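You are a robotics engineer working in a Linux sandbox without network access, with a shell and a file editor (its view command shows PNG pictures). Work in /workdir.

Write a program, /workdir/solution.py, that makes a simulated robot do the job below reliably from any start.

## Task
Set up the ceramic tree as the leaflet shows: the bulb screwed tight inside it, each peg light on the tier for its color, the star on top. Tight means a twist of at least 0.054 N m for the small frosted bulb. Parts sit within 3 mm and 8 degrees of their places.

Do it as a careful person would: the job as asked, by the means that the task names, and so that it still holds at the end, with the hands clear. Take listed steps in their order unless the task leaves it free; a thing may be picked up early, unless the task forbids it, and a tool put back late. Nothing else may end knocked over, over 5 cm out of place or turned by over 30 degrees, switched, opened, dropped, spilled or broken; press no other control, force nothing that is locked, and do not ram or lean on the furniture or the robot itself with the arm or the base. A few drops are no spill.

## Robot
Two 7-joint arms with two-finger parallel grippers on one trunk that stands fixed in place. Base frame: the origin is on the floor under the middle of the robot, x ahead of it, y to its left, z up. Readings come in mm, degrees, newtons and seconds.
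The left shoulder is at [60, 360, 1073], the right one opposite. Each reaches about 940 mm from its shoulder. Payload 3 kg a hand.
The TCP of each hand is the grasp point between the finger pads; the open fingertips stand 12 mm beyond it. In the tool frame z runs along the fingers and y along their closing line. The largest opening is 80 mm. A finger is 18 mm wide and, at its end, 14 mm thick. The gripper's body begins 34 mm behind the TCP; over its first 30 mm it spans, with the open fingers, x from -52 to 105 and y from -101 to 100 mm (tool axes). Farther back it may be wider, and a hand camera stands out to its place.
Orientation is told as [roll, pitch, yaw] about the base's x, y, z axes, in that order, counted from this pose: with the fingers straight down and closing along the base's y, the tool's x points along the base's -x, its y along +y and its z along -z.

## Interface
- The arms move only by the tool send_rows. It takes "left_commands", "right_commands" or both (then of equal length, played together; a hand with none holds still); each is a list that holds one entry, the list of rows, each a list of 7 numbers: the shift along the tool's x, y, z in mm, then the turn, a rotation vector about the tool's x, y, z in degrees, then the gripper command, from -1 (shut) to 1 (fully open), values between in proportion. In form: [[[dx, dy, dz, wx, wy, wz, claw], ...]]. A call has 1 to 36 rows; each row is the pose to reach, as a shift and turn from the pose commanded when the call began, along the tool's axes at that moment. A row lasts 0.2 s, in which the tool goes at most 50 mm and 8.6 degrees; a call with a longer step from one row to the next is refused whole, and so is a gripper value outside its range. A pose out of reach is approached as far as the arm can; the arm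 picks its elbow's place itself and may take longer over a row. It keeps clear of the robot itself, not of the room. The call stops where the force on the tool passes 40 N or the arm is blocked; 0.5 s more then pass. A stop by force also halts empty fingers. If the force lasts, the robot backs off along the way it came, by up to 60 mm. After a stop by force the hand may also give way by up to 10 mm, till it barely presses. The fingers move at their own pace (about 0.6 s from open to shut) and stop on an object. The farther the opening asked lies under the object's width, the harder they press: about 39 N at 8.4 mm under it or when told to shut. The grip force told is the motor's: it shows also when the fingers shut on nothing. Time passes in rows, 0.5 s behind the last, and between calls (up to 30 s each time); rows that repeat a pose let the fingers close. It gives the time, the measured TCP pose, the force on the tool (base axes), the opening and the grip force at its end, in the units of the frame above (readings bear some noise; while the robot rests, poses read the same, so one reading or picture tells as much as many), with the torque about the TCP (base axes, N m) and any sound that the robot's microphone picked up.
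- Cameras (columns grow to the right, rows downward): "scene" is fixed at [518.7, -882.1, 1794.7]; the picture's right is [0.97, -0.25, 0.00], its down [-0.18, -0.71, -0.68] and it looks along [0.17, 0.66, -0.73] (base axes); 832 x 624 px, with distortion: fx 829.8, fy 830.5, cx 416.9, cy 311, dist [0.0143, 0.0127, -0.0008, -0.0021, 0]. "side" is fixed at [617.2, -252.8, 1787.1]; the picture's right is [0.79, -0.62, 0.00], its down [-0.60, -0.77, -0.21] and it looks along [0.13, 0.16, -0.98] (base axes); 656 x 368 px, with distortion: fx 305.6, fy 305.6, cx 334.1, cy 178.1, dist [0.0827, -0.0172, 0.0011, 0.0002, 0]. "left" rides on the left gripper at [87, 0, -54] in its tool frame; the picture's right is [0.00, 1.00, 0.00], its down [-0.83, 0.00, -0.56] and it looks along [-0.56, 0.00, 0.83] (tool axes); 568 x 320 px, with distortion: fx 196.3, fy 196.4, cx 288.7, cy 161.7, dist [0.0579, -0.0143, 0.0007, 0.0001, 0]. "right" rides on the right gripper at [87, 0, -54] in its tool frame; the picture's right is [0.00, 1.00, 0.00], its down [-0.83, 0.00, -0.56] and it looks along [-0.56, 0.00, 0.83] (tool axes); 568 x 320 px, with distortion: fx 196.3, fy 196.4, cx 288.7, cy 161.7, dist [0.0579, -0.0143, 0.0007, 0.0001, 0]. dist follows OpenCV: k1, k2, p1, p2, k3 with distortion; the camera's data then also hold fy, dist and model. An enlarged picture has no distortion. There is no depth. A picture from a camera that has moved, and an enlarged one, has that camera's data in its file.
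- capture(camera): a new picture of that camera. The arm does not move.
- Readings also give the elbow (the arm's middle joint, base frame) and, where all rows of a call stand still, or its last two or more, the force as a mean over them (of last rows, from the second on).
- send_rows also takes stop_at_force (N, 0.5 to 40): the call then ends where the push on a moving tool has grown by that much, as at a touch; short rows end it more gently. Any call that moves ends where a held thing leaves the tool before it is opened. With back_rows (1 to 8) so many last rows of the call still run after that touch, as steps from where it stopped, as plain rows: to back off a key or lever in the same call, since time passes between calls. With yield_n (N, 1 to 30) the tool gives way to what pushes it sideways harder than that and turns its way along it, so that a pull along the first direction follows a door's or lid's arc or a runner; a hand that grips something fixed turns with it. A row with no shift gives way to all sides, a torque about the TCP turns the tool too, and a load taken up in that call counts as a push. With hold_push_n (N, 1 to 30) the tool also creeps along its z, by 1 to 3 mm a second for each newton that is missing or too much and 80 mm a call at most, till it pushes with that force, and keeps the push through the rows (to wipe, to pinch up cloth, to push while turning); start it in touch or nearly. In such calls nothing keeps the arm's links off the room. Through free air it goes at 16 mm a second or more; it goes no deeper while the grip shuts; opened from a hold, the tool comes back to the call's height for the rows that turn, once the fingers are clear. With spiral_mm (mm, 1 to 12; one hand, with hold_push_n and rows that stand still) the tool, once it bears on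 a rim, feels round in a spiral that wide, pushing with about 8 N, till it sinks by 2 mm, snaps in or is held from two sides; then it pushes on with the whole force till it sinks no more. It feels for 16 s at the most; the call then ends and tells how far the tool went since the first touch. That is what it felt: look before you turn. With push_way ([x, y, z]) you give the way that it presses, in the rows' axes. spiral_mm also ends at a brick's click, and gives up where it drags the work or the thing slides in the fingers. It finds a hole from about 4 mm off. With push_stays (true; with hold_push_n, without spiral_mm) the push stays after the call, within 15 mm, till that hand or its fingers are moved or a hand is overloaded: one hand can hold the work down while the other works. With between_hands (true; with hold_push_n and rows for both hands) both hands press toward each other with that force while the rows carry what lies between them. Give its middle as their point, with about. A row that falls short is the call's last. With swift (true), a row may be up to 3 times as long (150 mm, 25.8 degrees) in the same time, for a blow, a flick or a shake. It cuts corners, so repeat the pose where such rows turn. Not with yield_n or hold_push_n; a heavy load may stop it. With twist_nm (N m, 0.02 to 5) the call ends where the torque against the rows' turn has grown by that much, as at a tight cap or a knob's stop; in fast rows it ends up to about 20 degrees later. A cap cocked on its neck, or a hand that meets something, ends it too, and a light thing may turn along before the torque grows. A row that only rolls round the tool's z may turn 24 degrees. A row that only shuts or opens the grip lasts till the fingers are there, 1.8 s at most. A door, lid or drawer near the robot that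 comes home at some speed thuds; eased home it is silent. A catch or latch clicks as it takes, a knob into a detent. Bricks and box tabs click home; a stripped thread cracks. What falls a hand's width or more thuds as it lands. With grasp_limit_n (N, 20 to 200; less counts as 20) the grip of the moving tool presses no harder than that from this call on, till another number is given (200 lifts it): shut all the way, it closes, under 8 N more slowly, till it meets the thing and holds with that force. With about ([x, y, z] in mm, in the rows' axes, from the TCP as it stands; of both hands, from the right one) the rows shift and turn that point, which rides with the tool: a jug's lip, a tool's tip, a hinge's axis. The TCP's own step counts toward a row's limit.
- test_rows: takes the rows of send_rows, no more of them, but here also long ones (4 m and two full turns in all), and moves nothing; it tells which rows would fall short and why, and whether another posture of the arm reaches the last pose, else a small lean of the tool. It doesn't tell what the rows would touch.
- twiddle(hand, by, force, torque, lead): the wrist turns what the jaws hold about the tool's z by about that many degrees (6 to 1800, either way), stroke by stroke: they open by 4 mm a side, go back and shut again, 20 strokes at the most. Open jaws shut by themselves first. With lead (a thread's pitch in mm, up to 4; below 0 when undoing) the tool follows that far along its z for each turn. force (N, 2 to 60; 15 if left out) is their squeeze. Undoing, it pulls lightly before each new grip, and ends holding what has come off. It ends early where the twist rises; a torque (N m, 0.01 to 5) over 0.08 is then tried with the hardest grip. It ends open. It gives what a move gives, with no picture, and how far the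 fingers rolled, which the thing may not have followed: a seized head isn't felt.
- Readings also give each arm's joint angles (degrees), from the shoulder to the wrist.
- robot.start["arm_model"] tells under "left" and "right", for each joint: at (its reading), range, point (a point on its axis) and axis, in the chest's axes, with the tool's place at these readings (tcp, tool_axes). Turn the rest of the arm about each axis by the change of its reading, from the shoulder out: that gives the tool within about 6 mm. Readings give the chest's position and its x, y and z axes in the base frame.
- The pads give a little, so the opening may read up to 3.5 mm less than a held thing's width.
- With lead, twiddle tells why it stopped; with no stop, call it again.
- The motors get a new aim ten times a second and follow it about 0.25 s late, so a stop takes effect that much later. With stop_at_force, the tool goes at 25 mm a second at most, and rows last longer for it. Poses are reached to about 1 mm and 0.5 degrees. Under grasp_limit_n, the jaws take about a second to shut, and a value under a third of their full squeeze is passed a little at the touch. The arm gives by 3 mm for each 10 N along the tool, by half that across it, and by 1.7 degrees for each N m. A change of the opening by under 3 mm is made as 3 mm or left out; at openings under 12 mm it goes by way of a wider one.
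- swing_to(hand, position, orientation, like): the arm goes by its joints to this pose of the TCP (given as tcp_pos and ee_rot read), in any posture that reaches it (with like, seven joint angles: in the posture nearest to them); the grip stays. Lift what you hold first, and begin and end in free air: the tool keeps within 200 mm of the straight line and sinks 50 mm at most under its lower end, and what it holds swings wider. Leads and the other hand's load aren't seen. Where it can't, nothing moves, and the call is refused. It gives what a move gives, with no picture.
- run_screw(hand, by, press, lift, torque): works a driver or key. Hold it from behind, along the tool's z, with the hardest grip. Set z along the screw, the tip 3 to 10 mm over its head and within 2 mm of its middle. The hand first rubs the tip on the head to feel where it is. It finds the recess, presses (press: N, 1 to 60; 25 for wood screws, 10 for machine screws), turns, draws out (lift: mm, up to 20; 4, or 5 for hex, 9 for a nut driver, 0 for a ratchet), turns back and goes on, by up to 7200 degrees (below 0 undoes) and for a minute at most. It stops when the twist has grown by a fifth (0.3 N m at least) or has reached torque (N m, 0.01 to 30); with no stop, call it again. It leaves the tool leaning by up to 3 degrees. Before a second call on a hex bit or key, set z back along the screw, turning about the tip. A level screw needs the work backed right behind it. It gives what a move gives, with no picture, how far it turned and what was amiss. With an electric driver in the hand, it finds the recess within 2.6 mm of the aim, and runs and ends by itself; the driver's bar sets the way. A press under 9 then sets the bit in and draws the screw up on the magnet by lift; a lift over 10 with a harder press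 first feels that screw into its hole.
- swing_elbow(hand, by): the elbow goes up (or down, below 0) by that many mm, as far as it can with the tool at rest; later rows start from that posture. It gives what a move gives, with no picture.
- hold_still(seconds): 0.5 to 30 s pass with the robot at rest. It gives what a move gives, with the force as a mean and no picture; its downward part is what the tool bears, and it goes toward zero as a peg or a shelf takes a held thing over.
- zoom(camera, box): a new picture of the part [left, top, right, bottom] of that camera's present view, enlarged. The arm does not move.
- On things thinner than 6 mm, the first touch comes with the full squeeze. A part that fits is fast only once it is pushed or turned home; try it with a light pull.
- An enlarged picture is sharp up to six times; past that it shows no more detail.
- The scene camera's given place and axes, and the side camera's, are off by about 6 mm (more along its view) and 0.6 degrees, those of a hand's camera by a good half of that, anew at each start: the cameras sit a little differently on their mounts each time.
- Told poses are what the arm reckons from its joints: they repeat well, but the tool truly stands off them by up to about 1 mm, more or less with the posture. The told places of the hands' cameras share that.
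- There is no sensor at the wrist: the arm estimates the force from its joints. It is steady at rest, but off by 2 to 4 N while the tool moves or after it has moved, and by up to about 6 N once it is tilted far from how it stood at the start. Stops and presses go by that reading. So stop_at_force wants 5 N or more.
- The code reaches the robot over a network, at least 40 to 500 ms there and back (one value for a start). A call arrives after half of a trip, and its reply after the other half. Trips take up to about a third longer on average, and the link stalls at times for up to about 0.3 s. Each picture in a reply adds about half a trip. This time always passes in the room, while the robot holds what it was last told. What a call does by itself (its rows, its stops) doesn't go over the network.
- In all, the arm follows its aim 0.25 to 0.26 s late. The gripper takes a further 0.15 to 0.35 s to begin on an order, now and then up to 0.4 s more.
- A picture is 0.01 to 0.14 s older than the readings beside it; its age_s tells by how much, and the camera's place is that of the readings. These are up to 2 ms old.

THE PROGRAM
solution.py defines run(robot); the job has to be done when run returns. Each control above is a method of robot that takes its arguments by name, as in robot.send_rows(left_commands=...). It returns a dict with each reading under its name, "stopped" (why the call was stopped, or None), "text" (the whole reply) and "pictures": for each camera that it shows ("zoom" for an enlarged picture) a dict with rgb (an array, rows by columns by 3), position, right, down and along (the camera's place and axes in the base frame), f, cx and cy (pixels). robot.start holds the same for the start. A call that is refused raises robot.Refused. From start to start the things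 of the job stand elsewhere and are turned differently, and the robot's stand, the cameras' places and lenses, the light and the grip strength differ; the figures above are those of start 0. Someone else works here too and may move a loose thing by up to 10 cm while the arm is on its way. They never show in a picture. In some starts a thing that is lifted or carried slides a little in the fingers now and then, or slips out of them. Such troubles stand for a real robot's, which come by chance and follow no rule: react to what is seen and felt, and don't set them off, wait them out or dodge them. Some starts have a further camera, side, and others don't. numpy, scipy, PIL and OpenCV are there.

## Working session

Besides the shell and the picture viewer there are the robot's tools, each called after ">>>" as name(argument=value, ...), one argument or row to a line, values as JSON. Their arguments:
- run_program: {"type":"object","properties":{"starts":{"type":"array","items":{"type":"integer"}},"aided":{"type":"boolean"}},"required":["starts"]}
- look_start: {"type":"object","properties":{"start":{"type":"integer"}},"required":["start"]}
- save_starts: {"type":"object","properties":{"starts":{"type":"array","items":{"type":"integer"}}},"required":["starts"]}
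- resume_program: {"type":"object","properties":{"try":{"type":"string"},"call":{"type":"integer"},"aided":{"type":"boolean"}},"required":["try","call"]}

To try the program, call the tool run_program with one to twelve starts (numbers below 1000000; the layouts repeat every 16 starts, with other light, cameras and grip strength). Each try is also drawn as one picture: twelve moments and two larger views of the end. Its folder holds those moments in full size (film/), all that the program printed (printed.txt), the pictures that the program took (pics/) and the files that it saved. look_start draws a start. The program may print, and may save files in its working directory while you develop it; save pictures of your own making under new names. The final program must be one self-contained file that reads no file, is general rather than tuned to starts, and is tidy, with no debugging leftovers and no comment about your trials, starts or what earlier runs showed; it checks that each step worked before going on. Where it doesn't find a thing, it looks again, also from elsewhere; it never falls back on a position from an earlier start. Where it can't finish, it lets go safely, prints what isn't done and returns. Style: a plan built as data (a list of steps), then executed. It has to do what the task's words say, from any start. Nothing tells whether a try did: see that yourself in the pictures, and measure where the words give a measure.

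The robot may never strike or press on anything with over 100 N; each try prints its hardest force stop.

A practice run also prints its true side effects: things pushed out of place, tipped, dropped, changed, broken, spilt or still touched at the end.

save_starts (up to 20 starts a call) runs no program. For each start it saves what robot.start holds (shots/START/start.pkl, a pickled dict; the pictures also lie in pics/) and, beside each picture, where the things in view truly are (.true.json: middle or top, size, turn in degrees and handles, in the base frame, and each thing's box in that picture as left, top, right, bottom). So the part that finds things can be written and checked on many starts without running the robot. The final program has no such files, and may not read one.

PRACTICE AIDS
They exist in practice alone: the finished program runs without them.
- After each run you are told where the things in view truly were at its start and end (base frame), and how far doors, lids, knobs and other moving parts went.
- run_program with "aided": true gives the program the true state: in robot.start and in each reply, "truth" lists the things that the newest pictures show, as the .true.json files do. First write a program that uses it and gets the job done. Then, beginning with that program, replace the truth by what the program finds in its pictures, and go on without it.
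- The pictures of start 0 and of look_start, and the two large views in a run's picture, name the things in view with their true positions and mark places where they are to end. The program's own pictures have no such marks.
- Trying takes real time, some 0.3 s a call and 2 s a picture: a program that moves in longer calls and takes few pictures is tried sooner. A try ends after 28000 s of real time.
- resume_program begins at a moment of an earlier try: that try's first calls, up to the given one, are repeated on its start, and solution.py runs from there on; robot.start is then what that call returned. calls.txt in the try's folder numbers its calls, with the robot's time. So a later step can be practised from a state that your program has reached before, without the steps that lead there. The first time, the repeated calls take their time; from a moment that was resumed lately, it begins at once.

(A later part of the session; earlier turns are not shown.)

>>> run_program(
  starts=[2012,2013,2014,2015,2016,2017,2018,2019,2020,2021,2022,2023],
  aided=true,
)

```text
start 2012: the program ran to its end; ended at 862 s after 431 calls; force stops 0; side effects: none; picture: runs/023_start2012/film.png
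truly, at the start (base frame, mm): white tree stand middle [829.0, 50.0, 774.0], turned -72.0 degrees; green ceramic tree middle [751.0, 294.0, 857.0], turned -112.0 degrees; red peg light middle [656.0, -67.0, 769.0], turned -98.0 degrees; red peg light middle [639.0, 77.0, 769.0], turned -30.0 degrees; red peg light middle [586.0, -156.0, 769.0], turned 67.0 degrees; red peg light middle [725.0, -170.0, 780.0], turned 180.0 degrees; red peg light middle [675.0, 101.0, 769.0], turned 8.0 degrees; yellow peg light middle [561.0, -126.0, 769.0], turned -128.0 degrees; yellow peg light middle [775.0, -170.0, 780.0], turned 180.0 degrees; yellow peg light middle [669.0, 28.0, 769.0], turned 88.0 degrees; yellow peg light middle [725.0, -220.0, 780.0], turned -180.0 degrees; blue peg light middle [676.0, -13.0, 769.0], turned -37.0 degrees; blue peg light middle [617.0, -78.0, 769.0], turned 139.0 degrees; blue peg light middle [775.0, -220.0, 780.0], turned -180.0 degrees; gold tree star middle [619.0, 298.0, 791.0], turned -110.0 degrees; small frosted bulb middle [593.0, 427.0, 761.0], turned 162.0 degrees
truly, at the end (base frame, mm): white tree stand middle [774.0, 86.0, 774.0], turned -97.0 degrees; green ceramic tree middle [774.0, 85.0, 882.0], turned -8.0 degrees; red peg light middle [697.0, 72.0, 830.0], turned -59.0 degrees; red peg light middle [763.0, 10.0, 830.0], turned 37.0 degrees; red peg light middle [736.0, 155.0, 830.0], turned 87.0 degrees; red peg light middle [827.0, 143.0, 830.0], turned -42.0 degrees; red peg light middle [844.0, 53.0, 830.0], turned 134.0 degrees; yellow peg light middle [739.0, 133.0, 876.0], turned -74.0 degrees; yellow peg light middle [809.0, 40.0, 876.0], turned -141.0 degrees; yellow peg light middle [728.0, 51.0, 876.0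], turned 133.0 degrees; yellow peg light middle [820.0, 122.0, 876.0], turned 98.0 degrees; blue peg light middle [743.0, 110.0, 920.0], turned -75.0 degrees; blue peg light middle [810.0, 101.0, 920.0], turned 86.0 degrees; blue peg light middle [769.0, 48.0, 920.0], turned -173.0 degrees; gold tree star middle [774.0, 87.0, 999.0], turned -7.0 degrees; small frosted bulb middle [774.0, 86.0, 811.0], turned -79.0 degrees
The tree is set up.

start 2013: the program ran to its end; ended at 968 s after 477 calls; force stops 0; side effects: none; picture: runs/023_start2013/film.png
truly, at the start (base frame, mm): white tree stand middle [856.0, 62.0, 774.0], turned 0.0 degrees; green ceramic tree middle [748.0, 315.0, 857.0], turned -162.0 degrees; red peg light middle [650.0, 144.0, 769.0], turned 121.0 degrees; red peg light middle [710.0, -23.0, 769.0], turned 53.0 degrees; red peg light middle [676.0, -299.0, 769.0], turned 159.0 degrees; red peg light middle [733.0, -157.0, 780.0], turned -175.0 degrees; red peg light middle [608.0, -154.0, 769.0], turned -169.0 degrees; yellow peg light middle [660.0, 66.0, 769.0], turned -15.0 degrees; yellow peg light middle [783.0, -153.0, 780.0], turned -175.0 degrees; yellow peg light middle [717.0, 90.0, 769.0], turned -101.0 degrees; yellow peg light middle [737.0, -207.0, 780.0], turned -175.0 degrees; blue peg light middle [646.0, 22.0, 769.0], turned 150.0 degrees; blue peg light middle [669.0, -38.0, 769.0], turned -106.0 degrees; blue peg light middle [787.0, -203.0, 780.0], turned -175.0 degrees; gold tree star middle [608.0, 278.0, 791.0], turned -93.0 degrees; small frosted bulb middle [703.0, 171.0, 761.0], turned -174.0 degrees
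truly, at the end (base frame, mm): white tree stand middle [774.0, 86.0, 774.0], turned -46.0 degrees; green ceramic tree middle [774.0, 86.0, 882.0], turned -135.0 degrees; red peg light middle [705.0, 50.0, 830.0], turned 141.0 degrees; red peg light middle [787.0, 8.0, 830.0], turned 99.0 degrees; red peg light middle [852.0, 73.0, 830.0], turned -82.0 degrees; red peg light middle [720.0, 141.0, 830.0], turned -177.0 degrees; red peg light middle [811.0, 155.0, 830.0], turned 126.0 degrees; yellow peg light middle [833.0, 85.0, 876.0], turned 120.0 degrees; yellow peg light middle [717.0, 86.0, 876.0], turned 110.0 degrees; yellow peg light middle [775.0, 28.0, 876.0], turned 64.0 degrees; yellow peg light middle [775.0, 144.0, 876.0], turned 123.0 degrees; blue peg light middle [748.0, 114.0, 920.0], turned 30.0 degrees; blue peg light middle [813.0, 96.0, 920.0], turned 89.0 degrees; blue peg light middle [764.0, 48.0, 920.0], turned -161.0 degrees; gold tree star middle [775.0, 85.0, 999.0], turned -135.0 degrees; small frosted bulb middle [774.0, 86.0, 811.0], turned -163.0 degrees
The tree is set up.

start 2014: the program ran to its end; ended at 1090 s after 528 calls; force stops 0; side effects: none; picture: runs/023_start2014/film.png
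truly, at the start (base frame, mm): white tree stand middle [854.0, 27.0, 774.0], turned 89.0 degrees; green ceramic tree middle [738.0, 301.0, 857.0], turned 11.0 degrees; red peg light middle [898.0, -121.0, 769.0], turned -150.0 degrees; red peg light middle [708.0, 17.0, 769.0], turned -13.0 degrees; red peg light middle [716.0, -53.0, 769.0], turned -14.0 degrees; red peg light middle [725.0, -170.0, 780.0], turned 180.0 degrees; red peg light middle [758.0, 115.0, 769.0], turned -179.0 degrees; yellow peg light middle [701.0, 85.0, 769.0], turned 36.0 degrees; yellow peg light middle [775.0, -170.0, 780.0], turned 180.0 degrees; yellow peg light middle [826.0, 128.0, 769.0], turned 84.0 degrees; yellow peg light middle [725.0, -220.0, 780.0], turned 180.0 degrees; blue peg light middle [568.0, 55.0, 769.0], turned 44.0 degrees; blue peg light middle [674.0, -48.0, 769.0], turned 168.0 degrees; blue peg light middle [775.0, -220.0, 780.0], turned 180.0 degrees; gold tree star middle [601.0, 223.0, 791.0], turned -91.0 degrees; small frosted bulb middle [592.0, 97.0, 761.0], turned -114.0 degrees
truly, at the end (base frame, mm): white tree stand middle [741.0, 63.0, 774.0], turned 54.0 degrees; green ceramic tree middle [740.0, 64.0, 882.0], turned -125.0 degrees; red peg light middle [679.0, 17.0, 830.0], turned -96.0 degrees; red peg light middle [677.0, 108.0, 830.0], turned -80.0 degrees; red peg light middle [764.0, 138.0, 830.0], turned -137.0 degrees; red peg light middle [819.0, 65.0, 830.0], turned 37.0 degrees; red peg light middle [766.0, -10.0, 830.0], turned 48.0 degrees; yellow peg light middle [731.0, 121.0, 876.0], turned -29.0 degrees; yellow peg light middle [684.0, 54.0, 876.0], turned 129.0 degrees; yellow peg light middle [751.0, 7.0, 876.0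], turned -153.0 degrees; yellow peg light middle [798.0, 73.0, 876.0], turned 55.0 degrees; blue peg light middle [710.0, 86.0, 920.0], turned -81.0 degrees; blue peg light middle [777.0, 80.0, 920.0], turned -48.0 degrees; blue peg light middle [738.0, 25.0, 920.0], turned -156.0 degrees; gold tree star middle [741.0, 63.0, 999.0], turned -125.0 degrees; small frosted bulb middle [741.0, 63.0, 811.0], turned 176.0 degrees
The tree is set up.

start 2015: the program ran to its end; ended at 999 s after 538 calls; force stops 0; side effects: none; picture: runs/023_start2015/film.png
truly, at the start (base frame, mm): white tree stand middle [863.0, 14.0, 774.0], turned 144.0 degrees; green ceramic tree middle [763.0, 254.0, 857.0], turned -83.0 degrees; red peg light middle [579.0, 75.0, 769.0], turned -168.0 degrees; red peg light middle [740.0, 49.0, 769.0], turned 25.0 degrees; red peg light middle [672.0, -93.0, 769.0], turned 73.0 degrees; red peg light middle [725.0, -220.0, 780.0], turned 180.0 degrees; red peg light middle [640.0, -78.0, 756.0], turned -152.0 degrees; yellow peg light middle [706.0, 40.0, 769.0], turned 6.0 degrees; yellow peg light middle [775.0, -220.0, 780.0], turned 180.0 degrees; yellow peg light middle [679.0, -57.0, 769.0], turned -83.0 degrees; yellow peg light middle [725.0, -270.0, 780.0], turned 180.0 degrees; blue peg light middle [651.0, -56.0, 769.0], turned -47.0 degrees; blue peg light middle [776.0, -118.0, 769.0], turned -57.0 degrees; blue peg light middle [775.0, -270.0, 780.0], turned 180.0 degrees; gold tree star middle [621.0, 193.0, 791.0], turned -83.0 degrees; small frosted bulb middle [567.0, 237.0, 761.0], turned 156.0 degrees
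truly, at the end (base frame, mm): white tree stand middle [731.0, 42.0, 774.0], turned 116.0 degrees; green ceramic tree middle [731.0, 44.0, 882.0], turned -124.0 degrees; red peg light middle [752.0, 118.0, 830.0], turned 159.0 degrees; red peg light middle [670.0, -6.0, 830.0], turned -11.0 degrees; red peg light middle [667.0, 86.0, 830.0], turned -7.0 degrees; red peg light middle [810.0, 46.0, 830.0], turned -81.0 degrees; red peg light middle [759.0, -30.0, 830.0], turned 139.0 degrees; yellow peg light middle [743.0, -14.0, 876.0], turned 17.0 degrees; yellow peg light middle [675.0, 31.0, 876.0], turned -154.0 degrees; yellow peg light middle [788.0, 54.0, 876.0], turned 48.0 degrees; yellow peg light middle [720.0, 100.0, 876.0], turned 19.0 degrees; blue peg light middle [767.0, 60.0, 920.0], turned 174.0 degrees; blue peg light middle [729.0, 4.0, 920.0], turned -46.0 degrees; blue peg light middle [699.0, 65.0, 920.0], turned 161.0 degrees; gold tree star middle [732.0, 43.0, 999.0], turned -123.0 degrees; small frosted bulb middle [731.0, 42.0, 811.0], turned -150.0 degrees
The tree is set up.

start 2016: the program ran to its end; ended at 1192 s after 566 calls; force stops 1, the hardest at 40 N; side effects: none; picture: runs/023_start2016/film.png
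truly, at the start (base frame, mm): white tree stand middle [854.0, 13.0, 774.0], turned 37.0 degrees; green ceramic tree middle [774.0, 255.0, 857.0], turned -95.0 degrees; red peg light middle [592.0, -281.0, 769.0], turned 43.0 degrees; red peg light middle [748.0, -351.0, 769.0], turned -145.0 degrees; red peg light middle [851.0, -75.0, 756.0], turned -147.0 degrees; red peg light middle [719.0, -204.0, 780.0], turned 178.0 degrees; red peg light middle [840.0, -322.0, 769.0], turned 21.0 degrees; yellow peg light middle [587.0, -190.0, 769.0], turned 150.0 degrees; yellow peg light middle [769.0, -206.0, 780.0], turned 178.0 degrees; yellow peg light middle [681.0, -65.0, 769.0], turned -172.0 degrees; yellow peg light middle [717.0, -254.0, 780.0], turned 178.0 degrees; blue peg light middle [661.0, -21.0, 769.0], turned 113.0 degrees; blue peg light middle [573.0, -105.0, 756.0], turned -122.0 degrees; blue peg light middle [767.0, -256.0, 780.0], turned 178.0 degrees; gold tree star middle [622.0, 222.0, 791.0], turned -95.0 degrees; small frosted bulb middle [637.0, 363.0, 770.0], turned 170.0 degrees
truly, at the end (base frame, mm): white tree stand middle [669.0, 56.0, 774.0], turned -78.0 degrees; green ceramic tree middle [670.0, 55.0, 882.0], turned 43.0 degrees; red peg light middle [723.0, 0.0, 830.0], turned -28.0 degrees; red peg light middle [632.0, -12.0, 830.0], turned 62.0 degrees; red peg light middle [740.0, 90.0, 830.0], turned -14.0 degrees; red peg light middle [592.0, 70.0, 830.0], turned -71.0 degrees; yellow peg light middle [611.0, 58.0, 876.0], turned 45.0 degrees; yellow peg light middle [727.0, 54.0, 876.0], turned 18.0 degrees; yellow peg light middle [671.0, 114.0, 876.0], turned 50.0 degrees; yellow peg light middle [668.0, -2.0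, 876.0], turned -179.0 degrees; blue peg light middle [680.0, 93.0, 920.0], turned 33.0 degrees; blue peg light middle [696.0, 28.0, 920.0], turned -45.0 degrees; blue peg light middle [631.0, 47.0, 920.0], turned 161.0 degrees; gold tree star middle [669.0, 56.0, 999.0], turned -136.0 degrees; small frosted bulb middle [669.0, 56.0, 811.0], turned -126.0 degrees
Could not look closely at the parts that lie: the bulb part is not where it was.
Could not set the tree on the stand: the right arm was held up.
The tree is set up.

start 2017: the program ran to its end; ended at 859 s after 454 calls; force stops 0; side effects: none; picture: runs/023_start2017/film.png
truly, at the start (base frame, mm): white tree stand middle [822.0, -43.0, 774.0], turned -84.0 degrees; green ceramic tree middle [735.0, 166.0, 857.0], turned 4.0 degrees; red peg light middle [617.0, -314.0, 769.0], turned -92.0 degrees; red peg light middle [649.0, -37.0, 769.0], turned -86.0 degrees; red peg light middle [571.0, -127.0, 769.0], turned 128.0 degrees; red peg light middle [725.0, -220.0, 780.0], turned 180.0 degrees; red peg light middle [741.0, -367.0, 769.0], turned -122.0 degrees; yellow peg light middle [617.0, -218.0, 769.0], turned -130.0 degrees; yellow peg light middle [775.0, -220.0, 780.0], turned 180.0 degrees; yellow peg light middle [836.0, -315.0, 769.0], turned 54.0 degrees; yellow peg light middle [725.0, -270.0, 780.0], turned 180.0 degrees; blue peg light middle [644.0, -8.0, 769.0], turned 164.0 degrees; blue peg light middle [658.0, -91.0, 769.0], turned 94.0 degrees; blue peg light middle [775.0, -270.0, 780.0], turned 180.0 degrees; gold tree star middle [601.0, 177.0, 791.0], turned -92.0 degrees; small frosted bulb middle [612.0, 344.0, 762.0], turned 52.0 degrees
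truly, at the end (base frame, mm): white tree stand middle [640.0, 20.0, 774.0], turned -111.0 degrees; green ceramic tree middle [639.0, 22.0, 882.0], turned -175.0 degrees; red peg light middle [711.0, 51.0, 830.0], turned 44.0 degrees; red peg light middle [599.0, -45.0, 830.0], turned -140.0 degrees; red peg light middle [633.0, 99.0, 830.0], turned -34.0 degrees; red peg light middle [564.0, 39.0, 830.0], turned 62.0 degrees; red peg light middle [690.0, -38.0, 830.0], turned -8.0 degrees; yellow peg light middle [677.0, 65.0, 876.0], turned 144.0 degrees; yellow peg light middle [602.0, -23.0, 876.0], turned 140.0 degrees; yellow peg light middle [684.0, -16.0, 876.0], turned 105.0 degrees; yellow peg light middle [596.0, 58.0, 876.0], turned 94.0 degrees; blue peg light middle [637.0, 60.0, 920.0], turned 93.0 degrees; blue peg light middle [608.0, -1.0, 920.0], turned 53.0 degrees; blue peg light middle [675.0, 5.0, 920.0], turned -163.0 degrees; gold tree star middle [640.0, 21.0, 999.0], turned 5.0 degrees; small frosted bulb middle [640.0, 20.0, 811.0], turned -175.0 degrees
The tree is set up.

start 2018: the program ran to its end; ended at 1204 s after 565 calls; force stops 0; side effects: none; picture: runs/023_start2018/film.png
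truly, at the start (base frame, mm): white tree stand middle [873.0, 47.0, 774.0], turned -17.0 degrees; green ceramic tree middle [745.0, 285.0, 857.0], turned -78.0 degrees; red peg light middle [836.0, -261.0, 769.0], turned 83.0 degrees; red peg light middle [764.0, -17.0, 769.0], turned -102.0 degrees; red peg light middle [577.0, -229.0, 769.0], turned 66.0 degrees; red peg light middle [746.0, -169.0, 780.0], turned -179.0 degrees; red peg light middle [616.0, 2.0, 769.0], turned -13.0 degrees; yellow peg light middle [616.0, -153.0, 769.0], turned 53.0 degrees; yellow peg light middle [796.0, -168.0, 780.0], turned -179.0 degrees; yellow peg light middle [663.0, -55.0, 756.0], turned 6.0 degrees; yellow peg light middle [747.0, -219.0, 780.0], turned -179.0 degrees; blue peg light middle [598.0, -82.0, 769.0], turned 178.0 degrees; blue peg light middle [600.0, 117.0, 769.0], turned -108.0 degrees; blue peg light middle [797.0, -218.0, 780.0], turned -179.0 degrees; gold tree star middle [627.0, 238.0, 791.0], turned -84.0 degrees; small frosted bulb middle [569.0, 187.0, 761.0], turned -118.0 degrees
truly, at the end (base frame, mm): white tree stand middle [715.0, 84.0, 774.0], turned -24.0 degrees; green ceramic tree middle [716.0, 83.0, 882.0], turned 38.0 degrees; red peg light middle [641.0, 105.0, 830.0], turned -13.0 degrees; red peg light middle [789.0, 111.0, 830.0], turned 18.0 degrees; red peg light middle [672.0, 19.0, 830.0], turned -175.0 degrees; red peg light middle [713.0, 162.0, 830.0], turned -146.0 degrees; red peg light middle [764.0, 23.0, 830.0], turned 128.0 degrees; yellow peg light middle [658.0, 91.0, 876.0], turned -58.0 degrees; yellow peg light middle [723.0, 142.0, 876.0], turned 80.0 degrees; yellow peg light middle [773.0, 77.0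, 876.0], turned -136.0 degrees; yellow peg light middle [709.0, 27.0, 876.0], turned -172.0 degrees; blue peg light middle [730.0, 120.0, 920.0], turned 111.0 degrees; blue peg light middle [677.0, 78.0, 920.0], turned -115.0 degrees; blue peg light middle [740.0, 53.0, 920.0], turned -153.0 degrees; gold tree star middle [716.0, 84.0, 999.0], turned -142.0 degrees; small frosted bulb middle [715.0, 84.0, 811.0], turned 167.0 degrees
Could not set the stand within reach: the yellow part slipped out of the fingers.
Could not set the red pegs into their tier: the red part slipped out of the fingers.
The tree is set up.

start 2019: the program ran to its end; ended at 853 s after 471 calls; force stops 0; side effects: none; picture: runs/023_start2019/film.png
truly, at the start (base frame, mm): white tree stand middle [848.0, 74.0, 774.0], turned -133.0 degrees; green ceramic tree middle [782.0, 289.0, 857.0], turned -102.0 degrees; red peg light middle [647.0, -208.0, 769.0], turned 59.0 degrees; red peg light middle [819.0, -268.0, 769.0], turned 103.0 degrees; red peg light middle [656.0, 4.0, 769.0], turned -15.0 degrees; red peg light middle [725.0, -120.0, 780.0], turned 180.0 degrees; red peg light middle [645.0, -256.0, 769.0], turned -9.0 degrees; yellow peg light middle [719.0, 99.0, 769.0], turned 109.0 degrees; yellow peg light middle [775.0, -120.0, 780.0], turned 180.0 degrees; yellow peg light middle [562.0, 82.0, 769.0], turned 164.0 degrees; yellow peg light middle [725.0, -170.0, 780.0], turned -180.0 degrees; blue peg light middle [577.0, -110.0, 769.0], turned 147.0 degrees; blue peg light middle [603.0, 21.0, 769.0], turned -71.0 degrees; blue peg light middle [775.0, -170.0, 780.0], turned -180.0 degrees; gold tree star middle [619.0, 281.0, 791.0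], turned -89.0 degrees; small frosted bulb middle [616.0, 197.0, 761.0], turned -66.0 degrees
truly, at the end (base frame, mm): white tree stand middle [705.0, 119.0, 774.0], turned 121.0 degrees; green ceramic tree middle [706.0, 119.0, 882.0], turned 121.0 degrees; red peg light middle [772.0, 159.0, 830.0], turned -152.0 degrees; red peg light middle [675.0, 47.0, 830.0], turned 95.0 degrees; red peg light middle [628.0, 125.0, 830.0], turned -101.0 degrees; red peg light middle [687.0, 195.0, 830.0], turned 89.0 degrees; red peg light middle [764.0, 68.0, 830.0], turned -172.0 degrees; yellow peg light middle [692.0, 62.0, 876.0], turned 95.0 degrees; yellow peg light middle [719.0, 175.0, 876.0], turned 106.0 degrees; yellow peg light middle [649.0, 133.0, 876.0], turned 142.0 degrees; yellow peg light middle [761.0, 105.0, 876.0], turned 45.0 degrees; blue peg light middle [739.0, 139.0, 920.0], turned 73.0 degrees; blue peg light middle [671.0, 138.0, 920.0], turned -160.0 degrees; blue peg light middle [706.0, 80.0, 920.0], turned -164.0 degrees; gold tree star middle [705.0, 119.0, 999.0], turned -59.0 degrees; small frosted bulb middle [705.0, 119.0, 811.0], turned -93.0 degrees
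The tree is set up.

start 2020: the program ran to its end; ended at 1290 s after 607 calls; force stops 0; side effects: none; picture: runs/023_start2020/film.png
truly, at the start (base frame, mm): white tree stand middle [859.0, -18.0, 774.0], turned 38.0 degrees; green ceramic tree middle [750.0, 213.0, 857.0], turned -96.0 degrees; red peg light middle [559.0, 12.0, 769.0], turned -152.0 degrees; red peg light middle [809.0, -326.0, 769.0], turned -18.0 degrees; red peg light middle [927.0, -136.0, 769.0], turned -62.0 degrees; red peg light middle [725.0, -220.0, 780.0], turned 180.0 degrees; red peg light middle [754.0, -368.0, 769.0], turned 53.0 degrees; yellow peg light middle [740.0, -64.0, 769.0], turned -132.0 degrees; yellow peg light middle [775.0, -220.0, 780.0], turned 180.0 degrees; yellow peg light middle [783.0, -365.0, 769.0], turned 122.0 degrees; yellow peg light middle [725.0, -270.0, 780.0], turned 180.0 degrees; blue peg light middle [621.0, -225.0, 769.0], turned -63.0 degrees; blue peg light middle [599.0, -266.0, 769.0], turned 178.0 degrees; blue peg light middle [775.0, -270.0, 780.0], turned 180.0 degrees; gold tree star middle [597.0, 183.0, 791.0], turned -96.0 degrees; small frosted bulb middle [559.0, 317.0, 761.0], turned -135.0 degrees
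truly, at the end (base frame, mm): white tree stand middle [670.0, 19.0, 774.0], turned 67.0 degrees; green ceramic tree middle [668.0, 20.0, 882.0], turned -83.0 degrees; red peg light middle [592.0, 10.0, 830.0], turned -116.0 degrees; red peg light middle [655.0, -57.0, 830.0], turned 9.0 degrees; red peg light middle [726.0, 74.0, 830.0], turned -147.0 degrees; red peg light middle [738.0, -17.0, 830.0], turned -124.0 degrees; red peg light middle [636.0, 90.0, 830.0], turned -50.0 degrees; yellow peg light middle [705.0, 66.0, 876.0], turned -13.0 degrees; yellow peg light middle [715.0, -15.0, 876.0], turned -23.0 degrees; yellow peg light middle [634.0, -26.0, 876.0], turned 84.0 degrees; yellow peg light middle [624.0, 55.0, 876.0], turned 38.0 degrees; blue peg light middle [631.0, 15.0, 920.0], turned -101.0 degrees; blue peg light middle [685.0, 56.0, 920.0], turned 125.0 degrees; blue peg light middle [693.0, -11.0, 920.0], turned -143.0 degrees; gold tree star middle [670.0, 20.0, 999.0], turned -82.0 degrees; small frosted bulb middle [670.0, 19.0, 811.0], turned -139.0 degrees
Could not set the red pegs into their tier: the red part can't be picked up.
Could not set the red pegs into their tier: the red part can't be picked up.
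Could not set the red pegs into their tier: the red part can't be picked up.
Could not set the red pegs into their tier: the red part can't be picked up.
Could not set the red pegs into their tier: the red part can't be picked up.
Could not set the red pegs into their tier: the red part can't be picked up.
Could not set the red pegs into their tier: the red part can't be picked up.
Could not set the red pegs into their tier: the red part can't be picked up.
Could not set the red pegs into their tier: the red part can't be picked up.
The tree is set up.

start 2021: the program ran to its end; ended at 909 s after 482 calls; force stops 0; side effects: none; picture: runs/023_start2021/film.png
truly, at the start (base frame, mm): white tree stand middle [820.0, 116.0, 774.0], turned 165.0 degrees; green ceramic tree middle [781.0, 360.0, 857.0], turned 3.0 degrees; red peg light middle [872.0, -47.0, 769.0], turned -28.0 degrees; red peg light middle [886.0, -77.0, 769.0], turned 19.0 degrees; red peg light middle [614.0, -217.0, 769.0], turned 109.0 degrees; red peg light middle [725.0, -120.0, 780.0], turned 180.0 degrees; red peg light middle [623.0, 143.0, 769.0], turned 80.0 degrees; yellow peg light middle [667.0, 69.0, 769.0], turned -135.0 degrees; yellow peg light middle [775.0, -120.0, 780.0], turned 180.0 degrees; yellow peg light middle [580.0, -113.0, 769.0], turned -132.0 degrees; yellow peg light middle [725.0, -170.0, 780.0], turned 180.0 degrees; blue peg light middle [692.0, -223.0, 769.0], turned -127.0 degrees; blue peg light middle [620.0, 76.0, 769.0], turned 33.0 degrees; blue peg light middle [775.0, -170.0, 780.0], turned 180.0 degrees; gold tree star middle [668.0, 319.0, 791.0], turned -86.0 degrees; small frosted bulb middle [769.0, 240.0, 761.0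], turned 45.0 degrees
truly, at the end (base frame, mm): white tree stand middle [774.0, 113.0, 774.0], turned 125.0 degrees; green ceramic tree middle [774.0, 113.0, 882.0], turned -175.0 degrees; red peg light middle [734.0, 46.0, 830.0], turned 24.0 degrees; red peg light middle [698.0, 130.0, 830.0], turned -17.0 degrees; red peg light middle [825.0, 53.0, 830.0], turned -68.0 degrees; red peg light middle [767.0, 190.0, 830.0], turned 42.0 degrees; red peg light middle [846.0, 143.0, 830.0], turned -78.0 degrees; yellow peg light middle [730.0, 149.0, 876.0], turned -175.0 degrees; yellow peg light middle [737.0, 68.0, 876.0], turned 154.0 degrees; yellow peg light middle [819.0, 75.0, 876.0], turned -82.0 degrees; yellow peg light middle [812.0, 156.0, 876.0], turned 109.0 degrees; blue peg light middle [771.0, 151.0, 920.0], turned -152.0 degrees; blue peg light middle [742.0, 90.0, 920.0], turned 53.0 degrees; blue peg light middle [809.0, 96.0, 920.0], turned -99.0 degrees; gold tree star middle [774.0, 112.0, 999.0], turned 5.0 degrees; small frosted bulb middle [774.0, 113.0, 811.0], turned -109.0 degrees
The tree is set up.

start 2022: the program ran to its end; ended at 919 s after 503 calls; force stops 0; side effects: none; picture: runs/023_start2022/film.png
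truly, at the start (base frame, mm): white tree stand middle [849.0, 17.0, 774.0], turned -70.0 degrees; green ceramic tree middle [778.0, 242.0, 857.0], turned -87.0 degrees; red peg light middle [632.0, -313.0, 769.0], turned -105.0 degrees; red peg light middle [759.0, -93.0, 769.0], turned 140.0 degrees; red peg light middle [624.0, -212.0, 769.0], turned -135.0 degrees; red peg light middle [725.0, -220.0, 780.0], turned 180.0 degrees; red peg light middle [630.0, 76.0, 769.0], turned 151.0 degrees; yellow peg light middle [623.0, -91.0, 769.0], turned 144.0 degrees; yellow peg light middle [775.0, -220.0, 780.0], turned 180.0 degrees; yellow peg light middle [710.0, -76.0, 769.0], turned 58.0 degrees; yellow peg light middle [725.0, -270.0, 780.0], turned 180.0 degrees; blue peg light middle [735.0, 93.0, 769.0], turned -127.0 degrees; blue peg light middle [819.0, -324.0, 769.0], turned -49.0 degrees; blue peg light middle [775.0, -270.0, 780.0], turned 180.0 degrees; gold tree star middle [631.0, 190.0, 791.0], turned -87.0 degrees; small frosted bulb middle [571.0, 323.0, 761.0], turned -174.0 degrees
truly, at the end (base frame, mm): white tree stand middle [740.0, 30.0, 774.0], turned -93.0 degrees; green ceramic tree middle [739.0, 31.0, 882.0], turned -123.0 degrees; red peg light middle [817.0, 34.0, 830.0], turned 4.0 degrees; red peg light middle [679.0, -19.0, 830.0], turned 134.0 degrees; red peg light middle [767.0, -43.0, 830.0], turned -17.0 degrees; red peg light middle [674.0, 73.0, 830.0], turned 174.0 degrees; red peg light middle [760.0, 106.0, 830.0], turned 119.0 degrees; yellow peg light middle [797.0, 41.0, 876.0], turned -128.0 degrees; yellow peg light middle [683.0, 18.0, 876.0], turned 67.0 degrees; yellow peg light middle [751.0, -26.0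, 876.0], turned 128.0 degrees; yellow peg light middle [728.0, 87.0, 876.0], turned 70.0 degrees; blue peg light middle [708.0, 52.0, 920.0], turned 154.0 degrees; blue peg light middle [737.0, -9.0, 920.0], turned -23.0 degrees; blue peg light middle [775.0, 47.0, 920.0], turned 55.0 degrees; gold tree star middle [740.0, 30.0, 999.0], turned -122.0 degrees; small frosted bulb middle [740.0, 30.0, 811.0], turned 166.0 degrees
Could not set the yellow pegs into their tier: the yellow part slipped out of the fingers.
The tree is set up.

start 2023: the program ran to its end; ended at 949 s after 452 calls; force stops 0; side effects: none; picture: runs/023_start2023/film.png
truly, at the start (base frame, mm): white tree stand middle [862.0, 96.0, 774.0], turned -39.0 degrees; green ceramic tree middle [782.0, 361.0, 857.0], turned -46.0 degrees; red peg light middle [590.0, 137.0, 769.0], turned -94.0 degrees; red peg light middle [627.0, -213.0, 769.0], turned -98.0 degrees; red peg light middle [679.0, -16.0, 769.0], turned 18.0 degrees; red peg light middle [725.0, -120.0, 780.0], turned 180.0 degrees; red peg light middle [793.0, -253.0, 769.0], turned -158.0 degrees; yellow peg light middle [618.0, -159.0, 769.0], turned 0.0 degrees; yellow peg light middle [775.0, -120.0, 780.0], turned 180.0 degrees; yellow peg light middle [632.0, 145.0, 769.0], turned 14.0 degrees; yellow peg light middle [725.0, -170.0, 780.0], turned 180.0 degrees; blue peg light middle [584.0, -203.0, 769.0], turned 71.0 degrees; blue peg light middle [562.0, 107.0, 769.0], turned 24.0 degrees; blue peg light middle [775.0, -170.0, 780.0], turned 180.0 degrees; gold tree star middle [627.0, 320.0, 791.0], turned -99.0 degrees; small frosted bulb middle [707.0, 73.0, 761.0], turned 98.0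 degrees
truly, at the end (base frame, mm): white tree stand middle [733.0, 94.0, 774.0], turned -115.0 degrees; green ceramic tree middle [735.0, 95.0, 882.0], turned 125.0 degrees; red peg light middle [711.0, 168.0, 830.0], turned 149.0 degrees; red peg light middle [708.0, 20.0, 830.0], turned 10.0 degrees; red peg light middle [798.0, 138.0, 830.0], turned -174.0 degrees; red peg light middle [796.0, 47.0, 830.0], turned -29.0 degrees; red peg light middle [656.0, 95.0, 830.0], turned 133.0 degrees; yellow peg light middle [724.0, 37.0, 876.0], turned 5.0 degrees; yellow peg light middle [677.0, 104.0, 876.0], turned 94.0 degrees; yellow peg light middle [791.0, 84.0, 876.0], turned -102.0 degrees; yellow peg light middle [744.0, 151.0, 876.0], turned 111.0 degrees; blue peg light middle [766.0, 116.0, 920.0], turned 31.0 degrees; blue peg light middle [699.0, 110.0, 920.0], turned -14.0 degrees; blue peg light middle [737.0, 55.0, 920.0], turned -160.0 degrees; gold tree star middle [734.0, 94.0, 999.0], turned -56.0 degrees; small frosted bulb middle [733.0, 94.0, 811.0], turned 76.0 degrees
The tree is set up.
```

```bash
cd /workdir && cat dbg.py | head -140; cat lg.sh; grep -E "TROUBLE|SLIDE|END|REPLAN" runs/023_start2016/dbg.txt runs/023_start2020/dbg.txt | cut -c1-260
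```

```text
# ======== debugging harness
import pickle, time, traceback
np.set_printoptions(precision=1, suppress=True, linewidth=200)
_F = open("dbg.txt", "w"); _V = []; _S = dict(calls=0, truth=[], job=None, t0=time.time(), clock=0)
def _p(*a):
    print(f"[{_S['calls']:4d} {_S['clock']:6.1f}]", *a, file=_F); _F.flush()
def _kind(n):
    k = [c for c in ('red', 'yellow', 'blue', 'stand', 'star', 'bulb') if c in n]; return k[0] if k else 'tree'
_H = {'stand': 24, 'tree': 98.5, 'star': 29.5, 'bulb': 26.5}
def _err(kind, pose):
    c = carry(pose, _H.get(kind, 19.5) * UP)
    T = [t for t in _S['truth'] if _kind(t['name']) == kind]
    if not T: return ''
    t = min(T, key=lambda t: norm(c - t['centre']))
    return f"ERR {c - t['centre']} tilt {tilt_of(pose):.1f}/{t['tilt']}" + (f" yaw {yaw_of(pose):.1f}/{t['yaw']}" if kind in ('tree', 'star', 'stand') else '')
_W = {}
def _watch(T):
    j = _S['job']
    for name in {t['name'] for t in T}:
        new = [np.array(t['centre'], float) for t in T if t['name'] == name]; old = _W.setdefault(name, []); n = COUNTS.get(_kind(name), 1)
        for c in new:
            if not any(norm(c - o) < 2.5 for o in old):
                gone = [k for k, o in enumerate(old) if not any(norm(o - x) < 2.5 for x in new)]
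                if len(old) < n or not gone: old.append(c); continue
                k = min(gone, key=lambda k: norm(old[k] - c)); d = min(norm(c - place_of(h.tool)) for h in j.hands)
                if not any(h.load and (h.load.kind == _kind(name) or h.load.kind in BIG_PARTS) for h in j.hands) and norm(c - old[k]) > 4: _p('  WORLD', name, old[k], '->', c, 'tcp dist %.0f' % d)
                old[k] = c
_G = {}
def _slide(T):
    for h in _S['job'].hands:
        L = [t for t in T if h.load and _kind(t['name']) == h.load.kind]
        if not L:
            if not h.load: _G.pop(h.name, None)
            continue
        c = carry(h.tool @ h.grasp, _H.get(h.load.kind, 19.5) * UP); t = min(L, key=lambda t: norm(c - t['centre']))
        if norm(c - t['centre']) > 25: continue
        loc = carry(inv(h.tool), t['centre']); old = _G.get(h.name)
        if old and old[0] is h.source and norm(loc - old[1]) > 2.5: _p('  SLIDE', h.load.kind, 'tool axes', loc - old[1], 'base', h.tool[:3, :3] @ (loc - old[1]), 'tilt', t['tilt'])
        _G[h.name] = (h.source, loc)
_call = Hand.call
def call(self, control, **a):
    _S['calls'] += 1
    r = _call(self, control, **a)
    _S['clock'] = r.get('clock', _S['clock'])
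    if r.get('truth'): _S['truth'] = r['truth']; _watch(r['truth']); _slide(r['truth'])
    if control not in ('zoom', 'test_rows'):
        o = {k: v for k, v in a.items() if not k.endswith('commands')}
        _p('    ', control, self.name[0], place_of(self.tool), orientation_of(self.tool), 'w', self.width, 'F', self.reading('contact_force'), 'Tz', self.reading('ft_torque')[2], 'J', self.reading('joint angles').round().astype(int), 'E', self.reading('elbow').round().astype(int), o or '', r.get('stopped') or '', [l for l in r['text'].split('\n') if 'sound' in l or 'heard' in l] or '')
    if control == 'twiddle': _p({k: v for k, v in r.items() if not k.startswith(('left', 'right', 'chest', 'text', 'truth'))})
    if control == 'test_rows' and any('short' in k for k in r): _p('   test_rows', r['text'][:300])
    return r
Hand.call = call
_zoom = Hand.zoom
def zoom(self, box):
    v = _zoom(self, box); v.n = _S['calls']; j = _S['job']; P = j.scene.parts
    _V.append(dict(n=v.n, hand=self.name, camera=v.camera, tool=v.tool, gain=self.gain, opening=v.opening, load=v.load, truth=_S['truth'], grasp=self.grasp if self.load else None,
                   held=P.index(self.load) if self.load in P else None, parts=[(p.kind, p.pose, P.index(p.base) if p.base else None) for p in P]))
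    return v
Hand.zoom = zoom
_fit = fit_part
def fit_part(views, part, *a, **k):
    pose, q = _fit(views, part, *a, **k)
    who = [f.name for f in traceback.extract_stack(limit=4)[:-1] if f.name != 'fit_resting'][-1]
    if not who.startswith('search'):
        d = inv(part.pose) @ pose
        _p('  fit', who, part.kind, [v.n for v in views], 'q %.2f' % q, 'moved', Part(part.kind, pose).middle - part.middle, 'turn', Rotation.from_matrix(pose[:3, :3] @ part.pose[:3, :3].T).as_rotvec(degrees=True), _err(part.kind, pose))
    return pose, q
_pick = Job.reach_for
def pick(self, m):
    T = m.take; G = m.goal @ m.grip.tool
    _p('MOVE', m.hand.name, m.part.kind, 'seat' if m.base else 'park', 'up' if m.part.upright else 'lying', place_of(T), orientation_of(T), '->', place_of(G), orientation_of(G), 'cost %.2f' % m.cost, 'skew', m.grip.skew, 'w', m.grip.width)
    r = _pick(self, m)
    if not r: _p('REPLAN')
    return r
Job.reach_for = pick
_move = Hand.move
def move(self, *stops, **k):
    _move(self, *stops, **k)
    if self.miss(stops[-1]) > 1.0: _p('      miss', place_of(self.tool) - place_of(stops[-1]))
Hand.move = move
def _logged(name):
    f = getattr(Job, name)
    def g(*a):
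        r = f(*a[1:]) if name == 'tighten' else f(*a); _p('  ', name.upper(), '%.3f' % r); return r
    setattr(Job, name, g)
_logged('height_over'); _logged('tighten'); _logged('bulb_excess')
_id = Job.identify
def identify(self, views):
    t = time.time(); r = _id(self, views)
    _p('IDENTIFY', r, len(self.scene.parts), 'table', self.scene.ground and self.scene.ground.height, '%.0fs' % (time.time() - t))
    g = self.scene.ground
    if g: _p('      boards', [(place_of(b.pose)[:2], round(yaw_of(b.pose)), b.half) for b in g.boards])
    if r and 'first' not in _S: _S['first'] = ([(p.kind, p.pose) for p in self.scene.parts], {**g.__dict__, 'boards': [dict(b.__dict__) for b in g.boards]})
    for p in self.scene.parts: _p('     ', p.kind, p.middle, 'tilt %.0f' % tilt_of(p.pose), 'on ' + p.base.kind if p.base else '')
    return r
Job.identify = identify
_rec = Job.recover
def recover(self):
    _p('TROUBLE', ' | '.join(f'{f.name}:{f.lineno}' for f in traceback.extract_tb(__import__('sys').exc_info()[2])), __import__('sys').exc_info()[1]); _rec(self)
Job.recover = recover
_init = Job.__init__
def init(self, robot):
    _S['job'] = self; _init(self, robot)
Job.__init__ = init
_run = run
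def run(robot):
    try: _run(robot)
    except Exception: _p(traceback.format_exc()); print(traceback.format_exc()[-900:])
    finally:
        j = _S['job']; g = j.scene.ground
        pickle.dump(dict(views=_V, ground=g and {**g.__dict__, 'boards': [b.__dict__ for b in g.boards]}, first=_S.get('first'), mounts={h.name: (h.mount, h.mount) for h in j.hands}), open('dbg.pkl', 'wb'))
        _p('END real %.0fs cpu %.0fs' % (time.time() - _S['t0'], time.process_time()))
#!/bin/bash
awk -v a=$2 -v b=$3 '{n=substr($0,2,4)+0} n>=a&&n<=b' runs/$1*/dbg.txt | grep -v "^\[.*\]       [a-z]* \[.*tilt [0-9]* " | grep -v "      miss" | cut -c1-${W:-200}
runs/023_start2016/dbg.txt:[  74  172.5] TROUBLE run:2203 | examine:1823 | locate:1780 the bulb part is not where it was
runs/023_start2016/dbg.txt:[ 174  473.3] TROUBLE run:2203 | mount_tree:2090 | free:2062 | <genexpr>:2062 | park:1988 | transfer:1964 | pick:2288 | reach_for:1846 | move:2294 | move:1032 the right arm was held up
runs/023_start2016/dbg.txt:[ 522 1106.8]   SLIDE blue tool axes [-2.4 -1.3 -0.1] base [0.5 1.9 2. ] tilt 1
runs/023_start2016/dbg.txt:[ 566 1191.5] END real 2009s cpu 51s
runs/023_start2020/dbg.txt:[ 192  469.9]   SLIDE tree tool axes [-3.1  0.7  0.1] base [ 3.   1.1 -0.1] tilt 1
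runs/023_start2020/dbg.txt:[ 220  513.9] TROUBLE run:2203 | <lambda>:2181 | mount:2086 | clear:2069 the red part can't be picked up
runs/023_start2020/dbg.txt:[ 237  549.5] TROUBLE run:2203 | <lambda>:2181 | mount:2086 | clear:2069 the red part can't be picked up
runs/023_start2020/dbg.txt:[ 252  580.9] TROUBLE run:2203 | <lambda>:2181 | mount:2086 | clear:2069 the red part can't be picked up
runs/023_start2020/dbg.txt:[ 267  612.2] TROUBLE run:2203 | <lambda>:2181 | mount:2086 | clear:2069 the red part can't be picked up
runs/023_start2020/dbg.txt:[ 283  644.8] TROUBLE run:2203 | <lambda>:2181 | mount:2086 | clear:2069 the red part can't be picked up
runs/023_start2020/dbg.txt:[ 298  675.9] TROUBLE run:2203 | <lambda>:2181 | mount:2086 | clear:2069 the red part can't be picked up
runs/023_start2020/dbg.txt:[ 314  708.6] TROUBLE run:2203 | <lambda>:2181 | mount:2086 | clear:2069 the red part can't be picked up
runs/023_start2020/dbg.txt:[ 329  739.6] TROUBLE run:2203 | <lambda>:2181 | mount:2086 | clear:2069 the red part can't be picked up
runs/023_start2020/dbg.txt:[ 344  770.6] TROUBLE run:2203 | <lambda>:2181 | mount:2086 | clear:2069 the red part can't be picked up
runs/023_start2020/dbg.txt:[ 607 1289.5] END real 2317s cpu 73s
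```

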